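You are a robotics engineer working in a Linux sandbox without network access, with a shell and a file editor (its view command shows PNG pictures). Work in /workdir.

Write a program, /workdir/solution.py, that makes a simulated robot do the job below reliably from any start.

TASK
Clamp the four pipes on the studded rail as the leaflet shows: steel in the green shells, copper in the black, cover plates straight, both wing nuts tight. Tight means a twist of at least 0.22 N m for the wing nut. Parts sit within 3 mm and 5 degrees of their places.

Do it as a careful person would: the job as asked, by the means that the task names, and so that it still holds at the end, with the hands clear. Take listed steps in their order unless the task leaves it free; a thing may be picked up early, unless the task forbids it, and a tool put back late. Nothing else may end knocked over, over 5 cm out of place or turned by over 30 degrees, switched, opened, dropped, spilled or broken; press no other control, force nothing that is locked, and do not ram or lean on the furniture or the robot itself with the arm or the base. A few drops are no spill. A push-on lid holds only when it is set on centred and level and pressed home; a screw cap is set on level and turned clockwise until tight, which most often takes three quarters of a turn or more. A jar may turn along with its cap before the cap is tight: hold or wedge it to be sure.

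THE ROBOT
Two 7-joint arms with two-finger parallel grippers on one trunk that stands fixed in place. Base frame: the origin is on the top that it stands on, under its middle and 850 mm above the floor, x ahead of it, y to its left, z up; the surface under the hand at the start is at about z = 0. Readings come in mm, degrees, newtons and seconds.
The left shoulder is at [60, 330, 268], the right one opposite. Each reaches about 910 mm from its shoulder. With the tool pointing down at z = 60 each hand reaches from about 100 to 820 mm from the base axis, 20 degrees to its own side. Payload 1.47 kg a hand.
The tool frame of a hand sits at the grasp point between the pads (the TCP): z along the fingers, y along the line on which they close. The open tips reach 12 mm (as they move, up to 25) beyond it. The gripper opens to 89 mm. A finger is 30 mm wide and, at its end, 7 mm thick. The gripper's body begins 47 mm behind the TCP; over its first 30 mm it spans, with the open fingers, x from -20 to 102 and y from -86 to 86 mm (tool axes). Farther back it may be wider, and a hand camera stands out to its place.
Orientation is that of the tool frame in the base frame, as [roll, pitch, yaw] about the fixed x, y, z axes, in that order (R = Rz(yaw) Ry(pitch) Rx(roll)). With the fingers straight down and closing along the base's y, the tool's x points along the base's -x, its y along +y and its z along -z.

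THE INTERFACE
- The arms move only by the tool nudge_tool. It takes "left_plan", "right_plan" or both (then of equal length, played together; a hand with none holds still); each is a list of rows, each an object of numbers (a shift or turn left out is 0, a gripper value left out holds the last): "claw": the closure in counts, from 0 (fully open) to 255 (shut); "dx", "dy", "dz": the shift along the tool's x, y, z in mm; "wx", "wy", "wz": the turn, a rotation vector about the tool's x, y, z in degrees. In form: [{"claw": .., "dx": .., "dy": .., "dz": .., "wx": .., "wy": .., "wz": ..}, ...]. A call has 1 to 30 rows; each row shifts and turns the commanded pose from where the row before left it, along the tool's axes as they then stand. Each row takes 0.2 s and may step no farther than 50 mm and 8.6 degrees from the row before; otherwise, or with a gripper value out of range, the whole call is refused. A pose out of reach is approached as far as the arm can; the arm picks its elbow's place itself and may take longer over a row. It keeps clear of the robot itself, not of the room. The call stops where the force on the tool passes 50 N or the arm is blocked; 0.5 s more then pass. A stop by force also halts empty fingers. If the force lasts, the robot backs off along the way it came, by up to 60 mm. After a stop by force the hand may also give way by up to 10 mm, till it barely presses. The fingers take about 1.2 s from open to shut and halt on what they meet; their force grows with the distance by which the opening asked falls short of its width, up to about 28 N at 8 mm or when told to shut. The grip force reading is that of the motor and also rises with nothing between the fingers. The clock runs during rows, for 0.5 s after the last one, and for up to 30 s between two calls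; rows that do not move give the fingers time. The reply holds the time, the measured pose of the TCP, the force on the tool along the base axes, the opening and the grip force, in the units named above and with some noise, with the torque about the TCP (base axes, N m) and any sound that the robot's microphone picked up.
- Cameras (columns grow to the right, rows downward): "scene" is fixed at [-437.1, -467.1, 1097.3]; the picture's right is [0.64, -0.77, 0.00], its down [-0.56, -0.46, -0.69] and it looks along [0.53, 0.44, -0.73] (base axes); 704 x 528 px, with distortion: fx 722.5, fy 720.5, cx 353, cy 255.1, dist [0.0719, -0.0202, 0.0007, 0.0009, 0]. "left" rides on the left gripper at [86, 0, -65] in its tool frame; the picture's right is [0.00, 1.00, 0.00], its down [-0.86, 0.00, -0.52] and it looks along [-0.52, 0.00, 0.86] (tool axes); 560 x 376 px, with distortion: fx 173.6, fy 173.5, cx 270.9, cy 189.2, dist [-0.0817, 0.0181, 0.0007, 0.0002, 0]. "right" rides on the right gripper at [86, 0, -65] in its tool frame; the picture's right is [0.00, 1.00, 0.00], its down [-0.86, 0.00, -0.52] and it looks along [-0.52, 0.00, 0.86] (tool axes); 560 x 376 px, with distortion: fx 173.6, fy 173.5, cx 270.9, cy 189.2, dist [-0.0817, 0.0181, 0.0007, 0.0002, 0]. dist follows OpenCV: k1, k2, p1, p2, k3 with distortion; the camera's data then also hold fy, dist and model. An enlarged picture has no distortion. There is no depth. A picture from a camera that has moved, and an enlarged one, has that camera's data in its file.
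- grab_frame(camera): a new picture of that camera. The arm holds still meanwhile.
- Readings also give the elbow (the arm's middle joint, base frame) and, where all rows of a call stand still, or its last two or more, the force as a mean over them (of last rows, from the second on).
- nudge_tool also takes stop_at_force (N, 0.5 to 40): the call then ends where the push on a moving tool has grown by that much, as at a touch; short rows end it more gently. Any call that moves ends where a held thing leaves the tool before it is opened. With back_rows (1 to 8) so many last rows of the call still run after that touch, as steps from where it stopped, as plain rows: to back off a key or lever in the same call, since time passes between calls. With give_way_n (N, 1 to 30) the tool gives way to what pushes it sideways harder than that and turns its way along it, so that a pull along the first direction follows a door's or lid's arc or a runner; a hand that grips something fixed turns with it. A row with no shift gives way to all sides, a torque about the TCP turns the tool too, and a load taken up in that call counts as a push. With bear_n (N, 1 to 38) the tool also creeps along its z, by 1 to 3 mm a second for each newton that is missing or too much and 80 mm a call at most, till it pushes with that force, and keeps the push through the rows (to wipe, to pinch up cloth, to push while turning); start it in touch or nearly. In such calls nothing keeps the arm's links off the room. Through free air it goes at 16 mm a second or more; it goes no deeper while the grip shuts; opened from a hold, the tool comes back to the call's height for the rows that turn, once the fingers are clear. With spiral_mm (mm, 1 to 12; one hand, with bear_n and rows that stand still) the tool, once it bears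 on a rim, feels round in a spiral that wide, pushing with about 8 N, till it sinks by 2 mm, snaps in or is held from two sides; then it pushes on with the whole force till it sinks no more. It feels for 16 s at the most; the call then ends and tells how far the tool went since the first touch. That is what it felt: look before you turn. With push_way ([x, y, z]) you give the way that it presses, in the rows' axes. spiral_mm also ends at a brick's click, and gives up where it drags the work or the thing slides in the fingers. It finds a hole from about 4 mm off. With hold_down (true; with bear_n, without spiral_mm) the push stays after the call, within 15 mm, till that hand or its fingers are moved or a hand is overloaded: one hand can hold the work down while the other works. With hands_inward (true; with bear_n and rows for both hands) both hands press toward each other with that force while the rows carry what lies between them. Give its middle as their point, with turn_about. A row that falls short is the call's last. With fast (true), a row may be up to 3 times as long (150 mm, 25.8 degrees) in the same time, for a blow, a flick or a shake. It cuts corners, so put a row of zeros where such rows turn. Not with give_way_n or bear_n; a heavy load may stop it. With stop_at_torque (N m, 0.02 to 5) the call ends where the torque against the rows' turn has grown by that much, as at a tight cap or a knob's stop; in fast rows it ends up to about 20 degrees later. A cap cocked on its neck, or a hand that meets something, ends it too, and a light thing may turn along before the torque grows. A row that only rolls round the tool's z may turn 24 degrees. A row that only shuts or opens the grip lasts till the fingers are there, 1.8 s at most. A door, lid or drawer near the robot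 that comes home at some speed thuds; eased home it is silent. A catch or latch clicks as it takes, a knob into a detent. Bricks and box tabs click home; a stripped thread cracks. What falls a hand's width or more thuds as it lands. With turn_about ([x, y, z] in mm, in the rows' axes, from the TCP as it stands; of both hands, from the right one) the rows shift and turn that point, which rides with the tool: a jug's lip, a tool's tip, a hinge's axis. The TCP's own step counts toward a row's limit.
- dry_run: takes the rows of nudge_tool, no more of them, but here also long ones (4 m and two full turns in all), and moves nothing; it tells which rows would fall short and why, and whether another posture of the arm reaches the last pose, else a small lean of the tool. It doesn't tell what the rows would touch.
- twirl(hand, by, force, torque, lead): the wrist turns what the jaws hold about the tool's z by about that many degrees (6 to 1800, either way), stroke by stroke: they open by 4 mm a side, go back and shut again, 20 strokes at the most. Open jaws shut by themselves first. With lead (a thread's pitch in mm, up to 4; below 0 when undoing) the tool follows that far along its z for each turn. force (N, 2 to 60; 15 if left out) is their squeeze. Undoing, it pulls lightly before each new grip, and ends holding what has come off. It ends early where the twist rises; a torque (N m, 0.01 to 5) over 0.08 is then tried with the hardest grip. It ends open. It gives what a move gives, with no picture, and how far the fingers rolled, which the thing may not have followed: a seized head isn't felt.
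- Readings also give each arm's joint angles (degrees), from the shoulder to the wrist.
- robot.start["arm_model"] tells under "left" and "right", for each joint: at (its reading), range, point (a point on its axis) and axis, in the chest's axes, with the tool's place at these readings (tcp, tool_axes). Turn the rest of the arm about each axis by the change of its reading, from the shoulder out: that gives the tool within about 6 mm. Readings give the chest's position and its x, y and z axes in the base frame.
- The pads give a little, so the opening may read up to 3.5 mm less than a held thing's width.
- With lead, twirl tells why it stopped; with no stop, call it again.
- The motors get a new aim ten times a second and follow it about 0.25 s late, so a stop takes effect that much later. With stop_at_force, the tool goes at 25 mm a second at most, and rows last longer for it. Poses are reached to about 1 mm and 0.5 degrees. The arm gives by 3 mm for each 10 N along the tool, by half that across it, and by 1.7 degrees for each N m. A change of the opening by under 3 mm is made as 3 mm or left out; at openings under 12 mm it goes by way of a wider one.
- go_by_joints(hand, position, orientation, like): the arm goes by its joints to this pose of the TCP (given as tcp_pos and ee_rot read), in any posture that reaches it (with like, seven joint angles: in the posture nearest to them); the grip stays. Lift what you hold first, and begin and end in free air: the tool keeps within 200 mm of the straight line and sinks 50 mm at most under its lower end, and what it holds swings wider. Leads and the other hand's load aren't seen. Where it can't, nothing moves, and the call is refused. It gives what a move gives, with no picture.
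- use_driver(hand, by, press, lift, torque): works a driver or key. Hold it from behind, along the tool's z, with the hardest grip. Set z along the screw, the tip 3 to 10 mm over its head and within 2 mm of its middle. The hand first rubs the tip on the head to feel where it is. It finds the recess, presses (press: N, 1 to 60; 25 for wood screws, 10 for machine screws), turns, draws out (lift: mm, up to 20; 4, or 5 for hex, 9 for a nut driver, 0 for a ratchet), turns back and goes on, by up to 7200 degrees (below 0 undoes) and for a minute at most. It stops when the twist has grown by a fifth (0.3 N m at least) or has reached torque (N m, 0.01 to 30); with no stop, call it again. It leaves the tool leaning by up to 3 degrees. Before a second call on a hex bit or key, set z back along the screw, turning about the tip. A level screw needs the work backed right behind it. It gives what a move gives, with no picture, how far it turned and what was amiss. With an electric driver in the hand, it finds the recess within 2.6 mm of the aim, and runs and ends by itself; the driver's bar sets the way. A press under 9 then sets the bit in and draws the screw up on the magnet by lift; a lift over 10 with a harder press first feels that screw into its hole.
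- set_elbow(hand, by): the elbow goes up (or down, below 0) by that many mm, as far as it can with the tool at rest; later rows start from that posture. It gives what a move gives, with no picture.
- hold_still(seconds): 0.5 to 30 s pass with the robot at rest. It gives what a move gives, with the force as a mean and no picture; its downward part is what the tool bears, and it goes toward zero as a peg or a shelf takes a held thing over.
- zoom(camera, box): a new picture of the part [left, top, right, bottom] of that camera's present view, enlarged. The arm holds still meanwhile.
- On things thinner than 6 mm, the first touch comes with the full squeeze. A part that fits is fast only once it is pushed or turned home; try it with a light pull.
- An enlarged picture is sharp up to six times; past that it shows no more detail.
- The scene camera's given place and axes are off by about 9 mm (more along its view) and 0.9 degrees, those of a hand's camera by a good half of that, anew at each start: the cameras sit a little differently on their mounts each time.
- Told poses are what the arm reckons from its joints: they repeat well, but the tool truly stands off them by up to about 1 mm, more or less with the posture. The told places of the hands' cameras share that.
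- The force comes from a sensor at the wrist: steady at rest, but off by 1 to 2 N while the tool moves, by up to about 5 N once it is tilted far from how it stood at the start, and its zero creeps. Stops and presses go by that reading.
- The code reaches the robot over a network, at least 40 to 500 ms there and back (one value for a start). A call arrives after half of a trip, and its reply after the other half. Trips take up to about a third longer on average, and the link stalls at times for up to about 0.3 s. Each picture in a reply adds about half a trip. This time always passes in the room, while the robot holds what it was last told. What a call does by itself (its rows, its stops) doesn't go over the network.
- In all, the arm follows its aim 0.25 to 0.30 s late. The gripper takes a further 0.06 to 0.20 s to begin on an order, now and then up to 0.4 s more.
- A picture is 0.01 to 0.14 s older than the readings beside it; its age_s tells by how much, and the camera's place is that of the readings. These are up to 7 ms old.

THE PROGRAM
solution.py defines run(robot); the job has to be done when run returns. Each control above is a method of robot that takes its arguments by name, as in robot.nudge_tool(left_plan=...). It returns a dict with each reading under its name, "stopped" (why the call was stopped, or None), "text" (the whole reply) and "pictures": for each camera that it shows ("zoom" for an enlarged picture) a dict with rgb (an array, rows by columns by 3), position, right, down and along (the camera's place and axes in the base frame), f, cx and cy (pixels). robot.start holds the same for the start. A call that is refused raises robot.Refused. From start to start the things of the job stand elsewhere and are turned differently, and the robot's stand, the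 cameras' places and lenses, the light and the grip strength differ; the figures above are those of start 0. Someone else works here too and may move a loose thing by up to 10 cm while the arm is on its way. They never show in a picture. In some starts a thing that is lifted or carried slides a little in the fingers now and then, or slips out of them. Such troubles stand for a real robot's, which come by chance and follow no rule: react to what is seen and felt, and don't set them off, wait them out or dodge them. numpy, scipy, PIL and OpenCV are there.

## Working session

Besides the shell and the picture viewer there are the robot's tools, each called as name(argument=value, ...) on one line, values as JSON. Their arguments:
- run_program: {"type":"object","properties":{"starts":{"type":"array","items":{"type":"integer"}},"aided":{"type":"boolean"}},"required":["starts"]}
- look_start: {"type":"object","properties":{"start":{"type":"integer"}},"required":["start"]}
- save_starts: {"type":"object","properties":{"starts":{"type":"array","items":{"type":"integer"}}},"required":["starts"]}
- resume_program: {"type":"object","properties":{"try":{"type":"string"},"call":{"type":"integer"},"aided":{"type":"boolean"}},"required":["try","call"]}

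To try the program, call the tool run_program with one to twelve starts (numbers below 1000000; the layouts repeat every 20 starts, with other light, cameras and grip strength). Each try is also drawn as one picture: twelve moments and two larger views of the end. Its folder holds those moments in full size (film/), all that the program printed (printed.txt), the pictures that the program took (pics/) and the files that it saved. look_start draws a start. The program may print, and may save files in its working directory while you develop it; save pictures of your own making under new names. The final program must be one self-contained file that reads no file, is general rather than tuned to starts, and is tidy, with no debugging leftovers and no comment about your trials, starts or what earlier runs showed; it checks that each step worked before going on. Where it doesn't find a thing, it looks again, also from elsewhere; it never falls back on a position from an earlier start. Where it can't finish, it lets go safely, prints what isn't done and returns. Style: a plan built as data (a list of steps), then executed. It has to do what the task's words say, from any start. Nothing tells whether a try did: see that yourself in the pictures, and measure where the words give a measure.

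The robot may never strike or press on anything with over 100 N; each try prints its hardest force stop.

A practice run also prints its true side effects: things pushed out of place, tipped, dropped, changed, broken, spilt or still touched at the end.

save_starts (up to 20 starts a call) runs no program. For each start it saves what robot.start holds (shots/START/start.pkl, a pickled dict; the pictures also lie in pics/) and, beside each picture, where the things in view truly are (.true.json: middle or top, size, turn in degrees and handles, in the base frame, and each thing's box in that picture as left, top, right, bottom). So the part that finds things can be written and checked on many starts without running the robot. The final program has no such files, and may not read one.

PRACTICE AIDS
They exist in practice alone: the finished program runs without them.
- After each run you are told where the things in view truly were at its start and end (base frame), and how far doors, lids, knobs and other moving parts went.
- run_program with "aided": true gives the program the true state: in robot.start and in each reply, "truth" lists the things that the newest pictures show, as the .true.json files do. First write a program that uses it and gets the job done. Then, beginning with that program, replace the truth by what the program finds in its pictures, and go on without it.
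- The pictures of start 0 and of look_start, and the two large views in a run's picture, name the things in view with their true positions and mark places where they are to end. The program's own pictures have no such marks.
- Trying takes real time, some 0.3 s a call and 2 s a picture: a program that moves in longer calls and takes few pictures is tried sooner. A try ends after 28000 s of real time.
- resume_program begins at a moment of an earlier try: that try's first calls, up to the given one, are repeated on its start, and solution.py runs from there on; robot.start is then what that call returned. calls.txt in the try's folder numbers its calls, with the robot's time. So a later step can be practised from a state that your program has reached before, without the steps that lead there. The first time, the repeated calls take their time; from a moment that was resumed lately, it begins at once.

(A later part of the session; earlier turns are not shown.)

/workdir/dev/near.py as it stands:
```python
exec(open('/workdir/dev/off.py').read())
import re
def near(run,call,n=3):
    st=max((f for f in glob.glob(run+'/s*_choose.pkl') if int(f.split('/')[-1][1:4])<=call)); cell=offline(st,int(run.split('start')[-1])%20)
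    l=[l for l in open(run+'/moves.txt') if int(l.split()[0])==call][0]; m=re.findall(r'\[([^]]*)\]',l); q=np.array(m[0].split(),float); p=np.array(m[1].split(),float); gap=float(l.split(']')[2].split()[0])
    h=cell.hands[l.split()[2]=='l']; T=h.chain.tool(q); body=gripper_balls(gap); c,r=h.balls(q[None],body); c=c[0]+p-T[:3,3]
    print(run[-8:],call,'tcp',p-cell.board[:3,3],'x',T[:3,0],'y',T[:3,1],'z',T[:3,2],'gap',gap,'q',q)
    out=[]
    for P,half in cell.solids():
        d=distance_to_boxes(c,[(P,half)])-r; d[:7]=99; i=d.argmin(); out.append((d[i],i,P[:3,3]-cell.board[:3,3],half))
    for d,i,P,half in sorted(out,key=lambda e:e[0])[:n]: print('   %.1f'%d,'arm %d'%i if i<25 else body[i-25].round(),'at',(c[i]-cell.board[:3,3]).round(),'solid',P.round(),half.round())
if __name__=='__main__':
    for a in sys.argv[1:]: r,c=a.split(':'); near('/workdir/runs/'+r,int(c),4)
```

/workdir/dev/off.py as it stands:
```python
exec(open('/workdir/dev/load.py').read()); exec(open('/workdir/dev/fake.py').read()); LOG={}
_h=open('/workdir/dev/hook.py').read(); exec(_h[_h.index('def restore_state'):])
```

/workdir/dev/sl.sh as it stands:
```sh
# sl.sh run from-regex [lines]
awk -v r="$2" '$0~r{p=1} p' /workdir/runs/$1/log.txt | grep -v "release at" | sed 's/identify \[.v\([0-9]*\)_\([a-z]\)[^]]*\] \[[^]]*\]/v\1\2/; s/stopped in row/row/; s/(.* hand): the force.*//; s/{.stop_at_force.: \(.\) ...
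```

run_program(starts=[136,137,138,139,140,143,144,145], aided=true)

```text
start 136: the program ran to its end; ended at 896 s after 494 calls; force stops 0; side effects: none; picture: runs/038_start136/film.png
truly, at the start (base frame, mm): green clamp shell middle [270.0, -13.0, 21.0], turned -40.0 degrees; green clamp shell middle [190.0, -100.0, 21.0], turned -90.0 degrees; green clamp shell middle [190.0, -170.0, 21.0], turned -90.0 degrees; green clamp shell middle [190.0, -240.0, 21.0], turned -90.0 degrees; steel pipe middle [290.0, 395.0, 32.0], turned 0.0 degrees; steel pipe middle [290.0, 451.0, 32.0], turned 0.0 degrees; black clamp shell middle [315.0, 115.0, 19.0], turned -1.0 degrees; black clamp shell middle [477.0, -226.0, 19.0], turned -37.0 degrees; black clamp shell middle [291.0, -170.0, 19.0], turned -90.0 degrees; black clamp shell middle [291.0, -240.0, 19.0], turned -90.0 degrees; copper pipe middle [290.0, 504.0, 29.0], turned 0.0 degrees; copper pipe middle [290.0, 554.0, 29.0], turned 0.0 degrees; cover plate middle [390.0, -115.0, 24.0], turned -90.0 degrees; cover plate middle [390.0, -180.0, 24.0], turned -90.0 degrees; wing nut middle [298.0, -282.0, 9.0], turned -166.0 degrees; wing nut middle [517.0, -91.0, 20.0], turned -117.0 degrees
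truly, at the end (base frame, mm): green clamp shell middle [235.0, 88.0, 125.0], turned -90.0 degrees; green clamp shell middle [235.0, 212.0, 125.0], turned 90.0 degrees; green clamp shell middle [235.0, 88.0, 143.0], turned -90.0 degrees; green clamp shell middle [235.0, 212.0, 143.0], turned -90.0 degrees; steel pipe middle [259.0, 150.0, 134.0], turned 90.0 degrees; steel pipe middle [211.0, 150.0, 134.0], turned -90.0 degrees; black clamp shell middle [235.0, 87.0, 159.0], turned -90.0 degrees; black clamp shell middle [235.0, 212.0, 159.0], turned -90.0 degrees; black clamp shell middle [235.0, 88.0, 174.0], turned -90.0 degrees; black clamp shell middle [235.0, 212.0, 174.0], turned -90.0 degrees; copper pipe middle [255.0, 150.0, 166.0], turned -90.0 degrees; copper pipe middle [215.0, 150.0, 166.0], turned -90.0 degrees; cover plate middle [235.0, 213.0, 183.0], turned 90.0 degrees; cover plate middle [314.0, 197.0, 15.0], turned 20.0 degrees; wing nut middle [298.0, -282.0, 9.0], turned -166.0 degrees; wing nut middle [517.0, -91.0, 20.0], turned -117.0 degrees
362 black shell, grooves up, on the right stud: the black shell needs another grip
510 black shell, grooves up, on the right stud: the black shell is not where it was
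830 cover plate on the left stud: the cover plate slipped out of the fingers
871 cover plate on the right stud: no cover plate can be taken
875 cover plate on the right stud: no cover plate can be taken
881 cover plate on the right stud: no cover plate can be taken
888 cover plate on the right stud: no cover plate can be taken
888 Stopped: no cover plate can be taken. Not done: cover plate on the right stud; wing nut tight on the left stud; wing nut tight on the right stud.

start 137: the program ran to its end; ended at 1141 s after 560 calls; force stops 0; side effects: none; picture: runs/038_start137/film.png
truly, at the start (base frame, mm): green clamp shell middle [227.0, 7.0, 21.0], turned 76.0 degrees; green clamp shell middle [163.0, 77.0, 18.0], turned -88.0 degrees; green clamp shell middle [240.0, -170.0, 21.0], turned -90.0 degrees; green clamp shell middle [240.0, -240.0, 21.0], turned -90.0 degrees; steel pipe middle [340.0, 395.0, 32.0], turned 0.0 degrees; steel pipe middle [340.0, 451.0, 32.0], turned 0.0 degrees; black clamp shell middle [549.0, -265.0, 19.0], turned 103.0 degrees; black clamp shell middle [344.0, -48.0, 19.0], turned -102.0 degrees; black clamp shell middle [341.0, -170.0, 19.0], turned -90.0 degrees; black clamp shell middle [341.0, -240.0, 19.0], turned -90.0 degrees; copper pipe middle [340.0, 504.0, 29.0], turned 0.0 degrees; copper pipe middle [340.0, 554.0, 29.0], turned 0.0 degrees; cover plate middle [440.0, -115.0, 24.0], turned -90.0 degrees; cover plate middle [440.0, -180.0, 24.0], turned -90.0 degrees; wing nut middle [374.0, -284.0, 9.0], turned -174.0 degrees; wing nut middle [335.0, -5.0, 20.0], turned 179.0 degrees
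truly, at the end (base frame, mm): green clamp shell middle [285.0, 212.0, 125.0], turned 90.0 degrees; green clamp shell middle [285.0, 88.0, 125.0], turned -90.0 degrees; green clamp shell middle [285.0, 88.0, 143.0], turned -90.0 degrees; green clamp shell middle [285.0, 213.0, 143.0], turned -90.0 degrees; steel pipe middle [309.0, 149.0, 134.0], turned -90.0 degrees; steel pipe middle [261.0, 149.0, 134.0], turned -90.0 degrees; black clamp shell middle [286.0, 212.0, 159.0], turned 90.0 degrees; black clamp shell middle [285.0, 88.0, 159.0], turned 90.0 degrees; black clamp shell middle [285.0, 88.0, 174.0], turned -90.0 degrees; black clamp shell middle [286.0, 213.0, 174.0], turned -90.0 degrees; copper pipe middle [305.0, 149.0, 166.0], turned -90.0 degrees; copper pipe middle [265.0, 149.0, 166.0], turned -90.0 degrees; cover plate middle [284.0, 89.0, 183.0], turned 89.0 degrees; cover plate middle [285.0, 213.0, 183.0], turned -90.0 degrees; wing nut middle [285.0, 212.0, 196.0], turned -43.0 degrees; wing nut middle [285.0, 88.0, 196.0], turned -45.0 degrees
682 wing nut tight on the left stud: the fingers did not get hold of the wing nut
693 wing nut tight on the left stud: the wing nut is not where it was

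start 138: the program ran to its end; ended at 1002 s after 570 calls; force stops 0; side effects: none; picture: runs/038_start138/film.png
truly, at the start (base frame, mm): green clamp shell middle [338.0, -60.0, 21.0], turned -139.0 degrees; green clamp shell middle [240.0, -150.0, 21.0], turned -90.0 degrees; green clamp shell middle [240.0, -220.0, 21.0], turned -90.0 degrees; green clamp shell middle [240.0, -290.0, 21.0], turned -90.0 degrees; steel pipe middle [340.0, 345.0, 32.0], turned 0.0 degrees; steel pipe middle [340.0, 401.0, 32.0], turned 0.0 degrees; black clamp shell middle [189.0, 138.0, 19.0], turned -26.0 degrees; black clamp shell middle [525.0, -334.0, 17.0], turned 171.0 degrees; black clamp shell middle [341.0, -220.0, 19.0], turned -90.0 degrees; black clamp shell middle [341.0, -290.0, 19.0], turned -90.0 degrees; copper pipe middle [340.0, 454.0, 29.0], turned 0.0 degrees; copper pipe middle [340.0, 504.0, 29.0], turned 0.0 degrees; cover plate middle [440.0, -165.0, 24.0], turned -90.0 degrees; cover plate middle [440.0, -230.0, 24.0], turned -90.0 degrees; wing nut middle [533.0, -148.0, 20.0], turned 18.0 degrees; wing nut middle [410.0, -321.0, 20.0], turned -127.0 degrees
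truly, at the end (base frame, mm): green clamp shell middle [285.0, 38.0, 125.0], turned -90.0 degrees; green clamp shell middle [285.0, 163.0, 125.0], turned -90.0 degrees; green clamp shell middle [285.0, 38.0, 143.0], turned -90.0 degrees; green clamp shell middle [285.0, 163.0, 143.0], turned -90.0 degrees; steel pipe middle [309.0, 100.0, 134.0], turned -90.0 degrees; steel pipe middle [261.0, 101.0, 134.0], turned -90.0 degrees; black clamp shell middle [286.0, 38.0, 159.0], turned -90.0 degrees; black clamp shell middle [285.0, 162.0, 159.0], turned 90.0 degrees; black clamp shell middle [286.0, 38.0, 174.0], turned -90.0 degrees; black clamp shell middle [285.0, 163.0, 174.0], turned -90.0 degrees; copper pipe middle [305.0, 101.0, 166.0], turned -90.0 degrees; copper pipe middle [265.0, 100.0, 166.0], turned -90.0 degrees; cover plate middle [286.0, 38.0, 183.0], turned -90.0 degrees; cover plate middle [285.0, 163.0, 183.0], turned -90.0 degrees; wing nut middle [285.0, 38.0, 196.0], turned -47.0 degrees; wing nut middle [285.0, 162.0, 196.0], turned -41.0 degrees
423 black shell, grooves down, on the left stud: the fingers did not get hold of the black shell
429 black shell, grooves down, on the left stud: the black shell is not where it was

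start 139: the program ran to its end; ended at 1234 s after 893 calls; force stops 0; side effects: none; picture: runs/038_start139/film.png
truly, at the start (base frame, mm): green clamp shell middle [132.0, 8.0, 21.0], turned -102.0 degrees; green clamp shell middle [147.0, -88.0, 21.0], turned 59.0 degrees; green clamp shell middle [190.0, -170.0, 21.0], turned -90.0 degrees; green clamp shell middle [190.0, -240.0, 21.0], turned -90.0 degrees; steel pipe middle [290.0, 395.0, 32.0], turned 0.0 degrees; steel pipe middle [290.0, 451.0, 32.0], turned 0.0 degrees; black clamp shell middle [149.0, 196.0, 19.0], turned -14.0 degrees; black clamp shell middle [491.0, -86.0, 19.0], turned 108.0 degrees; black clamp shell middle [291.0, -170.0, 19.0], turned -90.0 degrees; black clamp shell middle [291.0, -240.0, 19.0], turned -90.0 degrees; copper pipe middle [290.0, 504.0, 29.0], turned 0.0 degrees; copper pipe middle [290.0, 554.0, 29.0], turned 0.0 degrees; cover plate middle [390.0, -115.0, 24.0], turned -90.0 degrees; cover plate middle [390.0, -180.0, 24.0], turned -90.0 degrees; wing nut middle [273.0, -101.0, 20.0], turned 52.0 degrees; wing nut middle [510.0, -157.0, 20.0], turned 82.0 degrees
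truly, at the end (base frame, mm): green clamp shell middle [235.0, 88.0, 125.0], turned -90.0 degrees; green clamp shell middle [235.0, 212.0, 125.0], turned 90.0 degrees; green clamp shell middle [235.0, 87.0, 143.0], turned -90.0 degrees; green clamp shell middle [235.0, 212.0, 143.0], turned 90.0 degrees; steel pipe middle [259.0, 151.0, 134.0], turned 90.0 degrees; steel pipe middle [211.0, 149.0, 134.0], turned -90.0 degrees; black clamp shell middle [235.0, 87.0, 159.0], turned -90.0 degrees; black clamp shell middle [235.0, 212.0, 159.0], turned -90.0 degrees; black clamp shell middle [235.0, 88.0, 174.0], turned -90.0 degrees; black clamp shell middle [235.0, 212.0, 174.0], turned -90.0 degrees; copper pipe middle [255.0, 150.0, 166.0], turned -90.0 degrees; copper pipe middle [215.0, 148.0, 166.0], turned -90.0 degrees; cover plate middle [235.0, 213.0, 183.0], turned 90.0 degrees; cover plate middle [344.0, 149.0, 15.0], turned 136.0 degrees; wing nut middle [273.0, -101.0, 20.0], turned 52.0 degrees; wing nut middle [510.0, -157.0, 20.0], turned 82.0 degrees
401 black shell, grooves up, on the left stud: the black shell slipped out of the fingers
567 near copper pipe: the copper pipe slipped out of the fingers
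678 cover plate on the left stud: the cover plate slipped out of the fingers
955 cover plate on the right stud: no cover plate is to be found
968 cover plate on the right stud: no cover plate can be taken
1112 cover plate on the right stud: no cover plate is to be found
1230 cover plate on the right stud: no cover plate is to be found
1230 Stopped: no cover plate is to be found. Not done: cover plate on the right stud; wing nut tight on the left stud; wing nut tight on the right stud.

start 140: the program ran to its end; ended at 1026 s after 597 calls; force stops 0; side effects: none; picture: runs/038_start140/film.png
truly, at the start (base frame, mm): green clamp shell middle [257.0, 82.0, 21.0], turned 23.0 degrees; green clamp shell middle [106.0, 45.0, 9.0], turned -2.0 degrees; green clamp shell middle [190.0, -70.0, 21.0], turned -90.0 degrees; green clamp shell middle [190.0, -140.0, 21.0], turned -90.0 degrees; steel pipe middle [290.0, 495.0, 32.0], turned 0.0 degrees; steel pipe middle [290.0, 551.0, 32.0], turned 0.0 degrees; black clamp shell middle [118.0, 175.0, 16.0], turned -87.0 degrees; black clamp shell middle [291.0, 0.0, 19.0], turned -90.0 degrees; black clamp shell middle [291.0, -70.0, 19.0], turned -90.0 degrees; black clamp shell middle [291.0, -140.0, 19.0], turned -90.0 degrees; copper pipe middle [290.0, 604.0, 29.0], turned 0.0 degrees; copper pipe middle [290.0, 654.0, 29.0], turned 0.0 degrees; cover plate middle [390.0, -15.0, 24.0], turned -90.0 degrees; cover plate middle [390.0, -80.0, 24.0], turned -90.0 degrees; wing nut middle [503.0, -71.0, 20.0], turned 8.0 degrees; wing nut middle [427.0, -185.0, 10.0], turned 98.0 degrees
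truly, at the end (base frame, mm): green clamp shell middle [235.0, 188.0, 125.0], turned -90.0 degrees; green clamp shell middle [235.0, 312.0, 125.0], turned -90.0 degrees; green clamp shell middle [235.0, 188.0, 143.0], turned 90.0 degrees; green clamp shell middle [235.0, 313.0, 143.0], turned -90.0 degrees; steel pipe middle [259.0, 251.0, 134.0], turned -90.0 degrees; steel pipe middle [211.0, 250.0, 134.0], turned -90.0 degrees; black clamp shell middle [235.0, 189.0, 159.0], turned 90.0 degrees; black clamp shell middle [235.0, 313.0, 159.0], turned -90.0 degrees; black clamp shell middle [235.0, 189.0, 174.0], turned -90.0 degrees; black clamp shell middle [235.0, 313.0, 174.0], turned -90.0 degrees; copper pipe middle [255.0, 251.0, 166.0], turned -90.0 degrees; copper pipe middle [215.0, 250.0, 166.0], turned -90.0 degrees; cover plate middle [235.0, 189.0, 183.0], turned 90.0 degrees; cover plate middle [235.0, 313.0, 183.0], turned -90.0 degrees; wing nut middle [235.0, 312.0, 196.0], turned 52.0 degrees; wing nut middle [235.0, 188.0, 196.0], turned -45.0 degrees
456 black shell, grooves down, on the right stud: the fingers did not get hold of the black shell
462 black shell, grooves down, on the right stud: the black shell is not where it was
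644 wing nut tight on the left stud: the wing nut slipped out of the fingers

start 143: the program ran to its end; ended at 1282 s after 649 calls; force stops 0; side effects: none; picture: runs/038_start143/film.png
truly, at the start (base frame, mm): green clamp shell middle [121.0, 176.0, 19.0], turned -118.0 degrees; green clamp shell middle [121.0, -103.0, 19.0], turned 110.0 degrees; green clamp shell middle [190.0, -170.0, 21.0], turned -90.0 degrees; green clamp shell middle [190.0, -240.0, 21.0], turned -90.0 degrees; steel pipe middle [290.0, 395.0, 32.0], turned 0.0 degrees; steel pipe middle [290.0, 451.0, 32.0], turned 0.0 degrees; black clamp shell middle [291.0, -30.0, 19.0], turned -90.0 degrees; black clamp shell middle [486.0, -118.0, 19.0], turned -13.0 degrees; black clamp shell middle [291.0, -170.0, 19.0], turned -90.0 degrees; black clamp shell middle [291.0, -240.0, 19.0], turned -90.0 degrees; copper pipe middle [290.0, 504.0, 29.0], turned 0.0 degrees; copper pipe middle [290.0, 554.0, 29.0], turned 0.0 degrees; cover plate middle [390.0, -115.0, 24.0], turned -90.0 degrees; cover plate middle [390.0, -180.0, 24.0], turned -90.0 degrees; wing nut middle [404.0, -288.0, 9.0], turned 146.0 degrees; wing nut middle [496.0, -265.0, 20.0], turned 60.0 degrees
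truly, at the end (base frame, mm): green clamp shell middle [234.0, 88.0, 125.0], turned 90.0 degrees; green clamp shell middle [234.0, 213.0, 125.0], turned 90.0 degrees; green clamp shell middle [234.0, 88.0, 143.0], turned -90.0 degrees; green clamp shell middle [234.0, 213.0, 143.0], turned -90.0 degrees; steel pipe middle [258.0, 150.0, 134.0], turned 90.0 degrees; steel pipe middle [210.0, 150.0, 134.0], turned -90.0 degrees; black clamp shell middle [235.0, 88.0, 159.0], turned -90.0 degrees; black clamp shell middle [234.0, 213.0, 159.0], turned -90.0 degrees; black clamp shell middle [235.0, 88.0, 174.0], turned -90.0 degrees; black clamp shell middle [234.0, 213.0, 174.0], turned -90.0 degrees; copper pipe middle [255.0, 149.0, 166.0], turned -90.0 degrees; copper pipe middle [215.0, 150.0, 166.0], turned -90.0 degrees; cover plate middle [235.0, 88.0, 183.0], turned 90.0 degrees; cover plate middle [234.0, 213.0, 183.0], turned -89.0 degrees; wing nut middle [235.0, 88.0, 196.0], turned -42.0 degrees; wing nut middle [235.0, 212.0, 196.0], turned 134.0 degrees
346 black shell, grooves up, on the left stud: the fingers did not get hold of the black shell
398 black shell, grooves up, on the left stud: the black shell did not come to its seat
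454 black shell, grooves up, on the left stud: the fingers did not get hold of the black shell
511 black shell, grooves up, on the right stud: the black shell slipped out of the fingers
698 cover plate on the left stud: the cover plate slipped out of the fingers

start 144: the program ran to its end; ended at 1104 s after 621 calls; force stops 0; side effects: none; picture: runs/038_start144/film.png
truly, at the start (base frame, mm): green clamp shell middle [106.0, 7.0, 9.0], turned -1.0 degrees; green clamp shell middle [204.0, -58.0, 21.0], turned -153.0 degrees; green clamp shell middle [190.0, -170.0, 21.0], turned -90.0 degrees; green clamp shell middle [190.0, -240.0, 21.0], turned -90.0 degrees; steel pipe middle [290.0, 395.0, 32.0], turned 0.0 degrees; steel pipe middle [290.0, 451.0, 32.0], turned 0.0 degrees; black clamp shell middle [292.0, -8.0, 19.0], turned -168.0 degrees; black clamp shell middle [291.0, -100.0, 19.0], turned -90.0 degrees; black clamp shell middle [291.0, -170.0, 19.0], turned -90.0 degrees; black clamp shell middle [291.0, -240.0, 19.0], turned -90.0 degrees; copper pipe middle [290.0, 504.0, 29.0], turned 0.0 degrees; copper pipe middle [290.0, 554.0, 29.0], turned 0.0 degrees; cover plate middle [390.0, -115.0, 24.0], turned -90.0 degrees; cover plate middle [390.0, -180.0, 24.0], turned -90.0 degrees; wing nut middle [494.0, -271.0, 20.0], turned -20.0 degrees; wing nut middle [388.0, -230.0, 20.0], turned 17.0 degrees
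truly, at the end (base frame, mm): green clamp shell middle [234.0, 88.0, 125.0], turned -91.0 degrees; green clamp shell middle [235.0, 213.0, 125.0], turned 89.0 degrees; green clamp shell middle [234.0, 88.0, 143.0], turned 89.0 degrees; green clamp shell middle [235.0, 213.0, 143.0], turned -91.0 degrees; steel pipe middle [259.0, 150.0, 134.0], turned 89.0 degrees; steel pipe middle [211.0, 151.0, 134.0], turned -91.0 degrees; black clamp shell middle [235.0, 88.0, 159.0], turned -91.0 degrees; black clamp shell middle [236.0, 213.0, 159.0], turned 89.0 degrees; black clamp shell middle [235.0, 89.0, 174.0], turned -91.0 degrees; black clamp shell middle [236.0, 212.0, 174.0], turned -91.0 degrees; copper pipe middle [255.0, 150.0, 166.0], turned -91.0 degrees; copper pipe middle [215.0, 150.0, 166.0], turned -91.0 degrees; cover plate middle [235.0, 89.0, 183.0], turned 89.0 degrees; cover plate middle [235.0, 212.0, 183.0], turned -90.0 degrees; wing nut middle [235.0, 88.0, 196.0], turned -46.0 degrees; wing nut middle [235.0, 212.0, 196.0], turned -41.0 degrees
115 green shell, grooves up, on the right stud: the green shell needs another grip
119 green shell, grooves up, on the right stud: the green shell needs another grip
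247 green shell, grooves down, on the left stud: the left arm finds no free way
275 green shell, grooves down, on the left stud: the left arm finds no free way
364 black shell, grooves up, on the left stud: the black shell needs another grip

start 145: the program ran to its end; ended at 1092 s after 633 calls; force stops 0; side effects: none; picture: runs/038_start145/film.png
truly, at the start (base frame, mm): green clamp shell middle [175.0, 171.0, 20.0], turned -112.0 degrees; green clamp shell middle [240.0, -150.0, 21.0], turned -90.0 degrees; green clamp shell middle [240.0, -220.0, 21.0], turned -90.0 degrees; green clamp shell middle [240.0, -290.0, 21.0], turned -90.0 degrees; steel pipe middle [340.0, 345.0, 32.0], turned 0.0 degrees; steel pipe middle [340.0, 401.0, 32.0], turned 0.0 degrees; black clamp shell middle [200.0, 17.0, 19.0], turned -13.0 degrees; black clamp shell middle [312.0, -63.0, 19.0], turned -159.0 degrees; black clamp shell middle [341.0, -220.0, 19.0], turned -90.0 degrees; black clamp shell middle [341.0, -290.0, 19.0], turned -90.0 degrees; copper pipe middle [340.0, 454.0, 29.0], turned 0.0 degrees; copper pipe middle [340.0, 504.0, 29.0], turned 0.0 degrees; cover plate middle [440.0, -165.0, 24.0], turned -90.0 degrees; cover plate middle [440.0, -230.0, 24.0], turned -90.0 degrees; wing nut middle [471.0, -289.0, 20.0], turned -175.0 degrees; wing nut middle [530.0, -139.0, 20.0], turned -33.0 degrees
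truly, at the end (base frame, mm): green clamp shell middle [284.0, 39.0, 125.0], turned 90.0 degrees; green clamp shell middle [283.0, 164.0, 125.0], turned -90.0 degrees; green clamp shell middle [284.0, 40.0, 143.0], turned -90.0 degrees; green clamp shell middle [283.0, 164.0, 143.0], turned -90.0 degrees; steel pipe middle [308.0, 101.0, 134.0], turned -90.0 degrees; steel pipe middle [260.0, 101.0, 134.0], turned -90.0 degrees; black clamp shell middle [284.0, 39.0, 159.0], turned 90.0 degrees; black clamp shell middle [284.0, 164.0, 159.0], turned 90.0 degrees; black clamp shell middle [284.0, 40.0, 174.0], turned -90.0 degrees; black clamp shell middle [284.0, 164.0, 174.0], turned -90.0 degrees; copper pipe middle [304.0, 101.0, 166.0], turned -90.0 degrees; copper pipe middle [264.0, 101.0, 166.0], turned -90.0 degrees; cover plate middle [284.0, 40.0, 183.0], turned 90.0 degrees; cover plate middle [283.0, 164.0, 183.0], turned 90.0 degrees; wing nut middle [284.0, 164.0, 196.0], turned 135.0 degrees; wing nut middle [284.0, 40.0, 196.0], turned -39.0 degrees
689 wing nut tight on the left stud: the thread did not take
```

```bash
cd /workdir; for r in 136 139 143; do echo == $r; bash dev/sl.sh 038_start$r "Done: black shell, grooves down, on the right" 34; done
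```

```text
== 136
## 811 call 442 Done: black shell, grooves down, on the right stud
 take 442 cover plate [154.4 -329.9 23.6] right FINAL w 30.0 o 46 at [0 0 -2.4] lean 0 -> 0 goal [0.1 62.5 183.3] tip 0
 v102r -> [154.5 -330 23.5] yaw -0.1 up [0 0 1.] q 0.61 err [-0.5 -0.3 -0.5] (yaw -90.0 tilt 0)
 gap 30.0 force [0.6 -0.3 0.2] [-0.2 0 -0.7 0 -0.2 0 ]
 in hand 103 [-0.1 0.1 0.1] [-0.4 0 0.7] gap 30.0 err [-0.5 -0.3 -0.5] (yaw -90.0 tilt 0)
 move 453 {} [-60.6 273.9 -55.8] turn -2 gap 0 F [-6.9 7.9 -2.1] 1.5s stopped (right hand): the held thing left the tool; the commanded pose
## 830 call 453 cover plate on the left stud: the cover plate slipped out of the fingers
 v105e -> [-39.4 -401.1 14.5] yaw 0.2 up [0 0 1.] q -0.01 err [-194.3 -136.4 -9.5] (yaw -90.0 tilt 0)
 v106e -> [102.6 -34.2 14.5] yaw 89.2 up [0 -0 1.] q 0.01 err [23.6 -81.5 -0.5] (yaw 20.0 tilt 0)
 v107e -> [79.1 46.9 14.5] yaw 110.5 up [0 -0 1.] q 0.59 err [0.2 -0.4 -0.5] (yaw 20.0 tilt 0)
 take 458 cover plate [154.5 -264.8 23.5] right FINAL w 66.0 o 82 at [0 0 0.2] lean 10 -> 10 goal [0.1 62.5 183.3] tip 0
 v108r -> [154.2 -264.7 23.5] yaw -0.1 up [-0 -0 1.] q 0.62 err [-0.8 -0 -0.5] (yaw -90.0 tilt 0)
 gap 65.9 force [0.6 -0.2 0.2] [-0.6 0 -0.4 0 0 0 ]
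 in hand 109 [-0.1 -0.1 0.2] [-1 0.1 0.9] gap 65.9 err [-0.7 -0 -0.5] (yaw -90.0 tilt 0)
 in hand 110 [-0.1 3.7 0.2] [-0.7 0 1.8] gap 65.9 err [-0.4 -0.3 1.5] (yaw 90.0 tilt 4)
 move 475 {'bear_n': 4} [0.1 0.1 -18.9] turn 0 gap 66 F [0.5 -1.1 2.8] 3.3s 
 on rail v111_measuremounted-r-cover [-0.1 -0 -0 0 -0 0.1] q 0.48 err [0.2 -0.5 0.3] (yaw 90.0 tilt 0)
 rail ['v111_measuremounted-r-cover'] [234.8 149.4 -0 ] -0.0 q 0.56
## 871 call 479 Done: cover plate on the left stud
## 871 call 479 cover plate on the right stud: no cover plate can be taken
 v113e -> [-122.1 199.8 19.3] yaw 140.7 up [-0.39 -0.36 0.85] q 0.07 err [-122.1 136.5 -163.7] (yaw 90.0 tilt 0)
 v114e -> [79.3 46.2 14.5] yaw 110.3 up [0 -0 1.] q 0.62 err [0.4 -1.1 -0.5] (yaw 20.0 tilt 0)
## 875 call 483 cover plate on the right stud: no cover plate can be taken
 v116e -> [103 -26.6 17.3] yaw 90.5 up [0.03 -0.13 0.99] q 0.32 err [24 -73.9 2.3] (yaw 20.0 tilt 0)
 v117e -> [79.1 46.7 14.5] yaw 110.3 up [-0 0 1.] q 0.62 err [0.2 -0.6 -0.5] (yaw 20.0 tilt 0)
## 881 call 487 cover plate on the right stud: no cover plate can be taken
 v119e -> [-117.4 208.6 11.4] yaw 85.7 up [0.07 -0.49 0.87] q 0.04 err [-117.4 145.3 -171.6] (yaw 90.0 tilt 0)
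 v120e -> [50.8 -401.8 14.5] yaw 180.0 up [0 0 1.] q -0.03 err [-28.1 -449.1 -0.5] (yaw 20.0 tilt 0)
 v121e -> [79.1 46.8 14.5] yaw 110.5 up [0 0 1.] q 0.59 err [0.2 -0.5 -0.5] (yaw 20.0 tilt 0)
## 888 call 492 cover plate on the right stud: no cover plate can be taken
## 888 call 492 Stopped: no cover plate can be taken Not done: cover plate on the right stud; wing nut tight on the left stud; wing nut tight on the r
== 139
## 657 call 392 Done: black shell, grooves down, on the right stud
 take 392 cover plate [154.5 -330.1 23.4] right FINAL w 30.0 o 46 at [0 0 -2.4] lean 0 -> 0 goal [0.2 62.5 183.3] tip 0
 v098r -> [155 -330.1 23.4] yaw -0.4 up [0 -0 1.] q 0.60 err [-0 -0.2 -0.6] (yaw -90.0 tilt 0)
 gap 29.9 force [-0.1 -1.1 0.7] [-0.5 0 -0.6 0 0.1 0 ]
 in hand 99 [-0.1 0.1 0.3] [-0.5 -0 0.9] gap 29.9 err [-0 -0.7 -0.6] (yaw -90.0 tilt 0)
 move 403 {} [-69.3 280.5 -62.2] turn -2 gap 0 F [-9.5 5.2 -5.2] 1.6s stopped (right hand): the held thing left the tool; the commanded pose
## 678 call 403 cover plate on the left stud: the cover plate slipped out of the fingers
 v101e -> [155.2 -325.1 25.6] yaw -2.5 up [0.02 0.15 0.99] q -0.12 err [0.2 -60.2 1.6] (yaw -90.0 tilt 0)
 v102e -> [167.5 -368.1 25.7] yaw 95.6 up [-0.03 -0.08 1 ] q -0.03 err [12.5 -103.2 1.7] (yaw -90.0 tilt 0)
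 v103e -> [130.6 -402.1 14.5] yaw -0.2 up [0 -0 1.] q -0.03 err [-24.4 -137.2 -9.5] (yaw -90.0 tilt 0)
 v104e -> [66.2 -401.8 14.5] yaw 179.7 up [0 0 1.] q -0.02 err [-88.8 -136.9 -9.5] (yaw -90.0 tilt 0)
 v106e -> [74.4 -60.9 14.5] yaw 86.2 up [-0 -0 1.] q -0.21 err [-34.6 -60 -0.5] (yaw 136.0 tilt 180)
 v107e -> [108 -10.9 17.1] yaw 91.6 up [-0.03 -0.18 0.98] q 0.05 err [-1 -10 2.1] (yaw 136.0 tilt 180)
 v108e -> [-145.3 153.5 2.5] yaw 44.4 up [-0 -0 1.] q -0.01 err [-254.3 154.4 -12.5] (yaw 136.0 tilt 180)
 v110e -> [83.4 -0.5 18.1] yaw 135.5 up [0.02 -0.28 0.96] q -0.03 err [-25.7 0.4 3.1] (yaw 136.0 tilt 180)
 v111e -> [83.7 -94.5 14.5] yaw 89.9 up [0 -0 1.] q 0.14 err [-25.3 -93.6 -0.5] (yaw 136.0 tilt 180)
 v112e -> [84.3 58.5 14.5] yaw 89.5 up [0 -0 1.] q 0.04 err [-24.7 59.4 -0.5] (yaw 136.0 tilt 180)
 v114e -> [153.9 -332.3 23.8] yaw 1.6 up [0.08 -0.11 0.99] q -0.11 err [-1.1 -67.4 -0.2] (yaw -90.0 tilt 0)
 v115e -> [262 -259 14.5] yaw 89.9 up [0 0 1.] q 0.01 err [107 5.9 -9.5] (yaw -90.0 tilt 0)
 v116e -> [109 -103.7 14.5] yaw 120.7 up [0 0 1.] q -0.24 err [0 -102.7 -0.5] (yaw 136.0 tilt 180)
 v117e -> [-89.2 49 14.5] yaw 89.8 up [-0 0 1.] q -0.02 err [-198.2 50 -0.5] (yaw 136.0 tilt 180)
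 v119e -> [-90.5 52.5 17.5] yaw 89.2 up [-0.04 -0.22 0.97] q 0.14 err [-199.5 53.4 2.5] (yaw 136.0 tilt 180)
 v120e -> [-91 -43.6 17.1] yaw 89.5 up [-0.01 -0.22 0.98] q 0.20 err [-200 -42.7 2.1] (yaw 136.0 tilt 180)
 v121e -> [-31.7 257.1 14.5] yaw 89.6 up [0 -0 1.] q -0.11 err [-140.7 258 -0.5] (yaw 136.0 tilt 180)
 v123e -> [153.4 -333.1 24 ] yaw 0.9 up [0.06 -0.12 0.99] q -0.07 err [-1.6 -68.2 0 ] (yaw -90.0 tilt 0)
 v124e -> [262.2 -244.3 14.5] yaw 89.8 up [0 0 1.] q 0.03 err [107.2 20.6 -9.5] (yaw -90.0 tilt 0)
 v125e -> [261.5 -389 14.5] yaw 89.8 up [0 0 1.] q 0.07 err [106.5 -124.1 -9.5] (yaw -90.0 tilt 0)
 v126e -> [99.7 -179 14.5] yaw 9.0 up [-0 -0 1.] q -0.34 err [-55.3 85.9 -9.5] (yaw -90.0 tilt 0)
 v128e -> [159.6 -335.9 23.5] yaw -0.1 up [-0 -0 1.] q -0.14 err [4.6 -71 -0.5] (yaw -90.0 tilt 0)
 v129e -> [166.4 -231.9 15.7] yaw -0.4 up [0 0.19 0.98] q 0.02 err [11.4 33 -8.3] (yaw -90.0 tilt 0)
 v130e -> [65.8 -71.6 14.5] yaw 92.0 up [-0 -0 1.] q -0.08 err [-43.2 -70.7 -0.5] (yaw 136.0 tilt 180)
 v131e -> [158.2 -232.3 17.5] yaw -0.4 up [0 0.2 0.98] q 0.07 err [3.2 32.6 -6.5] (yaw -90.0 tilt 0)
 v133e -> [103.9 161.9 18.1] yaw 90.9 up [0.03 -0.23 0.97] q 0.04 err [-5.1 162.8 3.1] (yaw 136.0 tilt 180)
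 v134e -> [-71.3 407.4 14.5] yaw -0.1 up [0 0 1.] q 0.13 err [-180.3 408.3 -0.5] (yaw 136.0 tilt 180)
== 143
## 681 call 357 Done: black shell, grooves down, on the right stud
 take 357 cover plate [152.6 -329.8 23.4] right FINAL w 30.0 o 46 at [0 0 -2.4] lean 0 -> 0 goal [-0.2 62.3 183.3] tip 0
 v092r -> [154.6 -329.7 23.4] yaw -0.1 up [0 -0 1.] q 0.60 err [-0.6 -0.4 -0.6] (yaw -90.0 tilt 0)
 gap 30.0 force [-0.7 0.4 0.8] [-0.4 0 -0.6 0 -0.1 0 ]
 in hand 93 [-0.1 -0.2 0 ] [-0.3 0.1 0.5] gap 30.0 err [-0.6 -0.4 -0.6] (yaw -90.0 tilt 0)
## 698 call 366 cover plate on the left stud: the cover plate slipped out of the fingers
 move 367 {} [0.2 0 -0.1] turn 0 gap 0 F [-0.9 0.6 0.5] 0.9s stopped (right hand): the held thing left the tool; the commanded pose
 v095e -> [153.6 -334.5 23.4] yaw -1.4 up [0 0 1.] q 0.61 err [-0.7 -0.3 -0.6] (yaw -91.0 tilt 0)
 take 370 cover plate [153.6 -334.5 23.4] right FINAL w 66.0 o 82 at [0 0 -2.4] lean 0 -> 0 goal [-0.2 62.3 183.3] tip 0
 v096r -> [153.8 -335 23.5] yaw -1.2 up [0 0 1.] q 0.58 err [-0.5 -0.8 -0.5] (yaw -91.0 tilt 0)
 gap 65.9 force [-0.8 0.8 0.9] [0 0 -0.3 0 0.2 0 ]
 in hand 97 [0 -0.4 -0.1] [-1 0 1.1] gap 65.9 err [-0.7 -0.8 -0.5] (yaw -91.0 tilt 0)
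 in hand 98 [-0 -0 0.1] [-1.1 0 0.9] gap 65.9 err [0.3 -0.4 0.1] (yaw -90.0 tilt 0)
 move 385 {'bear_n': 4} [-0.1 -0.2 -17.4] turn -0 gap 66 F [-0.7 1 -0.1] 3.4s 
 on rail v099_measuremounted-r-cover [0.1 0 -0 0 0 0.5] q 0.53 err [0.3 -0.6 0.3] (yaw -89.0 tilt 0)
 rail ['v099_measuremounted-r-cover'] [234.7 148.6 -0 ] 0.2 q 0.37
## 731 call 388 Done: cover plate on the left stud
 take 388 cover plate [152.8 -265 23.5] right FINAL w 66.0 o 82 at [0 -0 0.2] lean 10 -> 10 goal [0.3 -62.7 183.3] tip 0
 v100r -> [154.3 -264.4 23.5] yaw -0.0 up [-0 -0 1.] q 0.61 err [-0.9 -0.1 -0.5] (yaw -90.0 tilt 0)
 gap 65.9 force [-0.8 0.9 1.1] [0.8 0 -0.4 0 -0.1 0 ]
 in hand 101 [0 -0.4 -0.1] [-1.1 0.1 1.3] gap 65.9 err [-0.8 -0.1 -0.5] (yaw -90.0 tilt 0)
 in hand 102 [0 0.2 -0.1] [-1.1 -0 1.1] gap 65.9 err [-0.2 -0.1 0.1] (yaw 90.0 tilt 0)
 move 405 {'bear_n': 4} [0.4 -0.5 -19 ] turn 0 gap 66 F [-0.8 0.2 2.9] 3.4s 
 on rail v103_measuremounted-r-cover [0.4 -0.1 -0 0 -0 -0 ] q 0.48 err [0 -0.8 0.3] (yaw 90.0 tilt 0)
 rail ['v103_measuremounted-r-cover'] [234.6 148.6 -0 ] 0.1 q 0.47
## 768 call 409 Done: cover plate on the right stud
 take 409 wing nut [166.2 -438.1 9.1] right stage w 10.5 o 26 at [0 3.1 -5.2] lean 21 -> 0 goal [-15.2 -250 20 ] tip 90
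 v104r -> [168.2 -438.1 9.1] yaw 144.9 up [0.36 0.93 -0 ] q 0.52 err [-1 -0.9 0.1] (yaw 146.0 tilt 83)
 gap 10.5 force [-0.9 0.9 0.6] [0 0 -0 0 -0.2 0 ]
 in hand 105 [0 4 0.3] [0.1 0.3 0.6] gap 10.5 err [-1.3 -1.2 0.1] (yaw 146.0 tilt 83)
 in hand 106 [0 5.8 0.2] [0.1 0.1 0.5] gap 10.5 err [0.8 0.7 -0.1] (yaw -44.0 tilt 83)
 move 423 f3 [0.2 -0.1 -11 ] turn 0 gap 10 F [-0.9 0.9 0.9] 2.2s row 6 
 v107r -> [-15 -252.8 20 ] yaw -45.0 up [0 1 0.] q 0.82 err [-0.3 0.4 0 ] (yaw -45.0 tilt 90)
 take 426 wing nut [258.1 -414.6 20 ] right stage w 40.8 o 57 at [0 -7.3 4.5] lean 0 -> 0 goal [59.8 -295 20 ] tip 90
```

View /workdir/runs/038_start136/film.png

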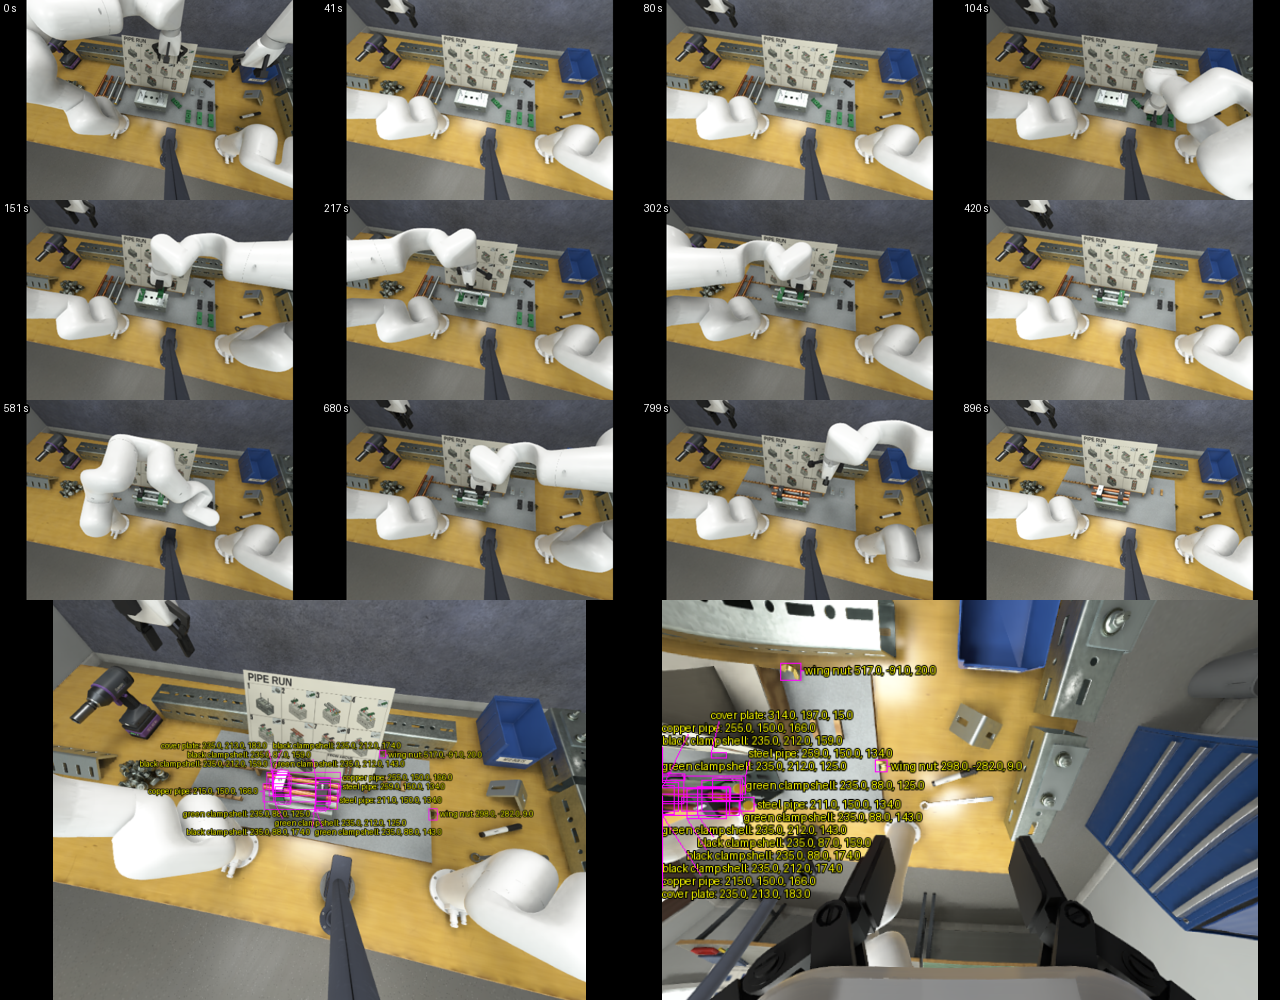

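```bash
cd /workdir && awk '$1>=448 && $1<=456' runs/038_start136/moves.txt | cut -c1-330; echo; awk '$1>=398 && $1<=406' runs/038_start139/moves.txt | cut -c1-330; echo;  awk '$1>=362 && $1<=368' runs/038_start143/moves.txt | cut -c1-330; echo; grep -n "^45[0-5]" runs/038_start136/calls.txt | cut -c1-400; python3 dev/near.py 038_start136:453 038_start139:403
```

```text
448 823 r nudge stop_a [ 47.   1. -22. 151.   1.  27.  24.] [ 389.8 -180.1   45.1] 46.0 [ 0.7 -0.3  0.1] 0.01 
449 825 r nudge [ 47.   1. -22. 151.   1.  27.  24.] [ 389.7 -180.3   45.1] 30.0 [ 0.6 -0.3  0.2] 0.01 
451 827 r nudge [ 46.  -7. -21. 150.  -5.  37.  28.] [ 389.5 -180.5   90.6] 30.0 [ 0.6  0.  -0.8] 0.0 
452 829 r go_by [ 50. -24. -19. 115.  -8.  87.  32.] [ 388.9 -180.6  370. ] 30.0 [ 0.7 -0.1 -0.8] 0.01 
453 830 r go_by [57.  6.  0. 96.  0. 80. 56.] [328.3  93.3 314.2] 0.0 [-6.9  7.9 -2.1] 0.06 stopped (right hand): the held thing left the tool; the commanded pose is now the measured one
454 834 r go_by [ 52.  11.  11. 104.  -2.  66. -56.] [303.2 137.3 226.6] 0.0 [ 0.7 -0.3 -0.2] 0.0 

398 671 r nudge stop_a [ 47.   2. -22. 151.   1.  28.  24.] [ 390.3 -180.7   44.9] 46.1 [-0.2 -1.2  0.6] 0.0 
399 672 r nudge [ 47.   2. -22. 151.   1.  28.  24.] [ 390.4 -180.7   45.1] 29.9 [-0.1 -1.1  0.7] 0.01 
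401 674 r nudge [ 46.  -7. -22. 150.  -4.  37.  28.] [ 390.7 -180.4   90.1] 29.9 [-0.3 -1.1  0.1] 0.0 
402 676 r go_by [ 52. -23. -21. 114.  -8.  88.  33.] [ 390.6 -179.9  369.5] 29.9 [-0.4 -0.4 -0.5] 0.0 
403 678 r go_by [60.  6. -1. 96.  1. 80. 56.] [321.3 100.6 307.3] 0.0 [-9.5  5.2 -5.2] 0.05 stopped (right hand): the held thing left the tool; the commanded pose is now the measured one
404 682 r go_by [ 51.   6.   7. 106.  -1.  69. -92.] [328.   96.9 254.9] 0.0 [-0.3 -1.   0.7] 0.0 

362 692 r nudge stop_a [ 46.  -4. -22. 150.  -3.  34.  27.] [ 390.2 -180.    75.5] 45.9 [-0.7  0.6  0.6] -0.02 
363 694 r nudge stop_a [ 47.   1. -22. 151.   1.  28.  24.] [ 389.8 -180.1   45. ] 45.9 [-0.7  0.4  0.9] -0.02 
364 696 r nudge [ 47.   1. -22. 151.   1.  28.  24.] [ 389.8 -180.4   45.1] 30.0 [-0.7  0.4  0.8] -0.03 
366 698 r nudge [ 46.  -7. -21. 150.  -5.  37.  28.] [ 389.7 -180.6   90.8] 6.8 [-1.   0.7  0.2] -0.02 
367 699 r go_by [ 46.  -7. -21. 150.  -4.  37.  28.] [ 389.9 -180.6   90.7] 0.0 [-0.9  0.6  0.5] -0.02 stopped (right hand): the held thing left the tool; the commanded pose is now the measured one
368 700 r go_by [ 34. -12. -12. 131.  -3.  61.  24.] [ 436.5 -179.4  221.6] 0.0 [-0.8  0.5  0.6] -0.03 

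450:450 836.0 s zoom
451:451 839.0 s nudge_tool
452:452 840.5 s go_by_joints
453:453 843.7 s go_by_joints
454:454 845.6 s go_by_joints
455:455 847.1 s go_by_joints
start136 453 tcp [ 93.24 -56.4  314.2 ] x [ 1.    0.02 -0.02] y [ 0.02 -1.    0.03] z [-0.02 -0.03 -1.  ] gap 0.0 q [57.  6.  0. 96.  0. 80. 56.]
   62.3 [16.  7. 24.  0.] at [108. -63. 290.] solid [222.  -0. 171.] [ 52. 140. 109.]
   63.8 [ 96.  -6. -79.  15.] at [191. -46. 391.] solid [177.  -0. 201.] [151. 212.   8.]
   99.0 arm 0 at [-180. -477.   33.] solid [ 265. -150.  -50.] [1500. 2000.   50.]
   99.0 arm 0 at [-180. -477.   33.] solid [90. -4.  6.] [195. 421.   6.]
start139 403 tcp [ 86.31 -49.31 307.3 ] x [ 1.    0.05 -0.03] y [ 0.05 -1.    0.02] z [-0.03 -0.02 -1.  ] gap 0.0 q [60.  6. -1. 96.  1. 80. 56.]
   62.8 [ 96.   6. -79.  15.] at [185. -49. 383.] solid [177.  -1. 201.] [151. 212.   8.]
   68.3 [13.  3. 21.  3.] at [ 98. -52. 286.] solid [222.  -1. 171.] [ 52. 140. 109.]
   99.0 arm 0 at [-168. -481.   26.] solid [ 265. -150.  -50.] [1500. 2000.   50.]
   99.0 arm 0 at [-168. -481.   26.] solid [90. -4.  6.] [195. 421.   6.]
```

```bash
cd /workdir && for f in runs/03[0-9]_*/moves.txt runs/02[0-9]_*/moves.txt; do d=$(dirname $f); grep -h "slipped" $d/log.txt 2>/dev/null | while read a t c n rest; do l=$(awk -v n=$n '$1==n' $f | cut -d' ' -f3,4); k=$(echo $rest | sed 's/.*: the \(.*\) slipped.*/\1/'); p=$(awk -v n=$n '$1==n-1' $f | cut -d' ' -f2,4); echo "$(basename $d) t=$t call=$n $k [$l] prev=$p $(awk -v n=$n '$1==n' $f | sed 's/.*\] \[\([^]]*\)\] \([0-9.-]*\) \[\([^]]*\)\].*/pos \1 F \3/')"; done; done 2>/dev/null | sed 's/  */ /g' | cut -c1-170
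```

```text
032_start120 t=517 call=285 cover plate [r go_by] prev=515 nudge pos 409.8 -62.9 267.8 F 4. 3.4 4.3
032_start121 t=637 call=372 wing nut [r go_by] prev=633 nudge pos 274.6 -191.3 73.5 F 0. 0.2 0.7
032_start124 t=562 call=294 black shell [l go_by] prev=562 nudge pos 291.2 -240.9 81.2 F -0.2 -0.4 -0.3
032_start125 t=647 call=338 wing nut [r nudge] prev=645 nudge pos 322.9 -284.7 40.3 F 0.2 0.3 -0.1
032_start127 t=808 call=472 wing nut [r nudge] prev= pos 256.6 -192.5 80.9 F -0.6 -0.2 -0.3
037_start131 t=640 call=393 wing nut [l go_by] prev=638 nudge pos 306.5 -50.5 212.6 F 1.7 1.2 1.5
038_start136 t=830 call=453 cover plate [r go_by] prev=829 go_by pos 328.3 93.3 314.2 F -6.9 7.9 -2.1
038_start139 t=401 call=249 black shell [l nudge] prev= pos 440.3 -110.3 94.9 F 0. 0.1 0.3
038_start139 t=567 call=339 copper pipe [l nudge] prev=565 nudge pos 289.9 553.3 93.8 F 0.1 0.1 0.1
038_start139 t=678 call=403 cover plate [r go_by] prev=676 go_by pos 321.3 100.6 307.3 F -9.5 5.2 -5.2
038_start140 t=644 call=398 wing nut [l nudge] prev= pos 314.6 -132.9 92.5 F -0.1 -0.6 -0.1
038_start143 t=511 call=268 black shell [r go_by] prev=508 nudge pos 243.1 -14.1 163.9 F -0.2 1.2 2. 
038_start143 t=698 call=366 cover plate [r nudge] prev= pos 389.7 -180.6 90.8 F -1. 0.7 0.2
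022_start52 t=420 call=237 copper pipe [l nudge] prev=418 nudge pos 339.6 451. 93.9 F 0.7 -0.2 0.4
022_start54 t=122 call=85 green shell [r go_by] prev=120 go_by pos 148.1 143.6 162.3 F 2. 0.7 2.7
029_start100 t=142 call=83 wing nut [l nudge] prev=139 nudge pos 468.3 -66.7 41.7 F -1.9 0.1 0.7
029_start107 t=160 call=101 wing nut [l nudge] prev= pos 515.6 361.3 88.7 F 0.2 -0.4 -0.3
029_start116 t=83 call=67 wing nut [r nudge] prev= pos 301. -287.6 75.8 F 0.2 0. 0.1
029_start118 t=139 call=78 wing nut [r go_by] prev=137 nudge pos 532.7 -157.8 108.4 F 1. -0.8 0.6
```

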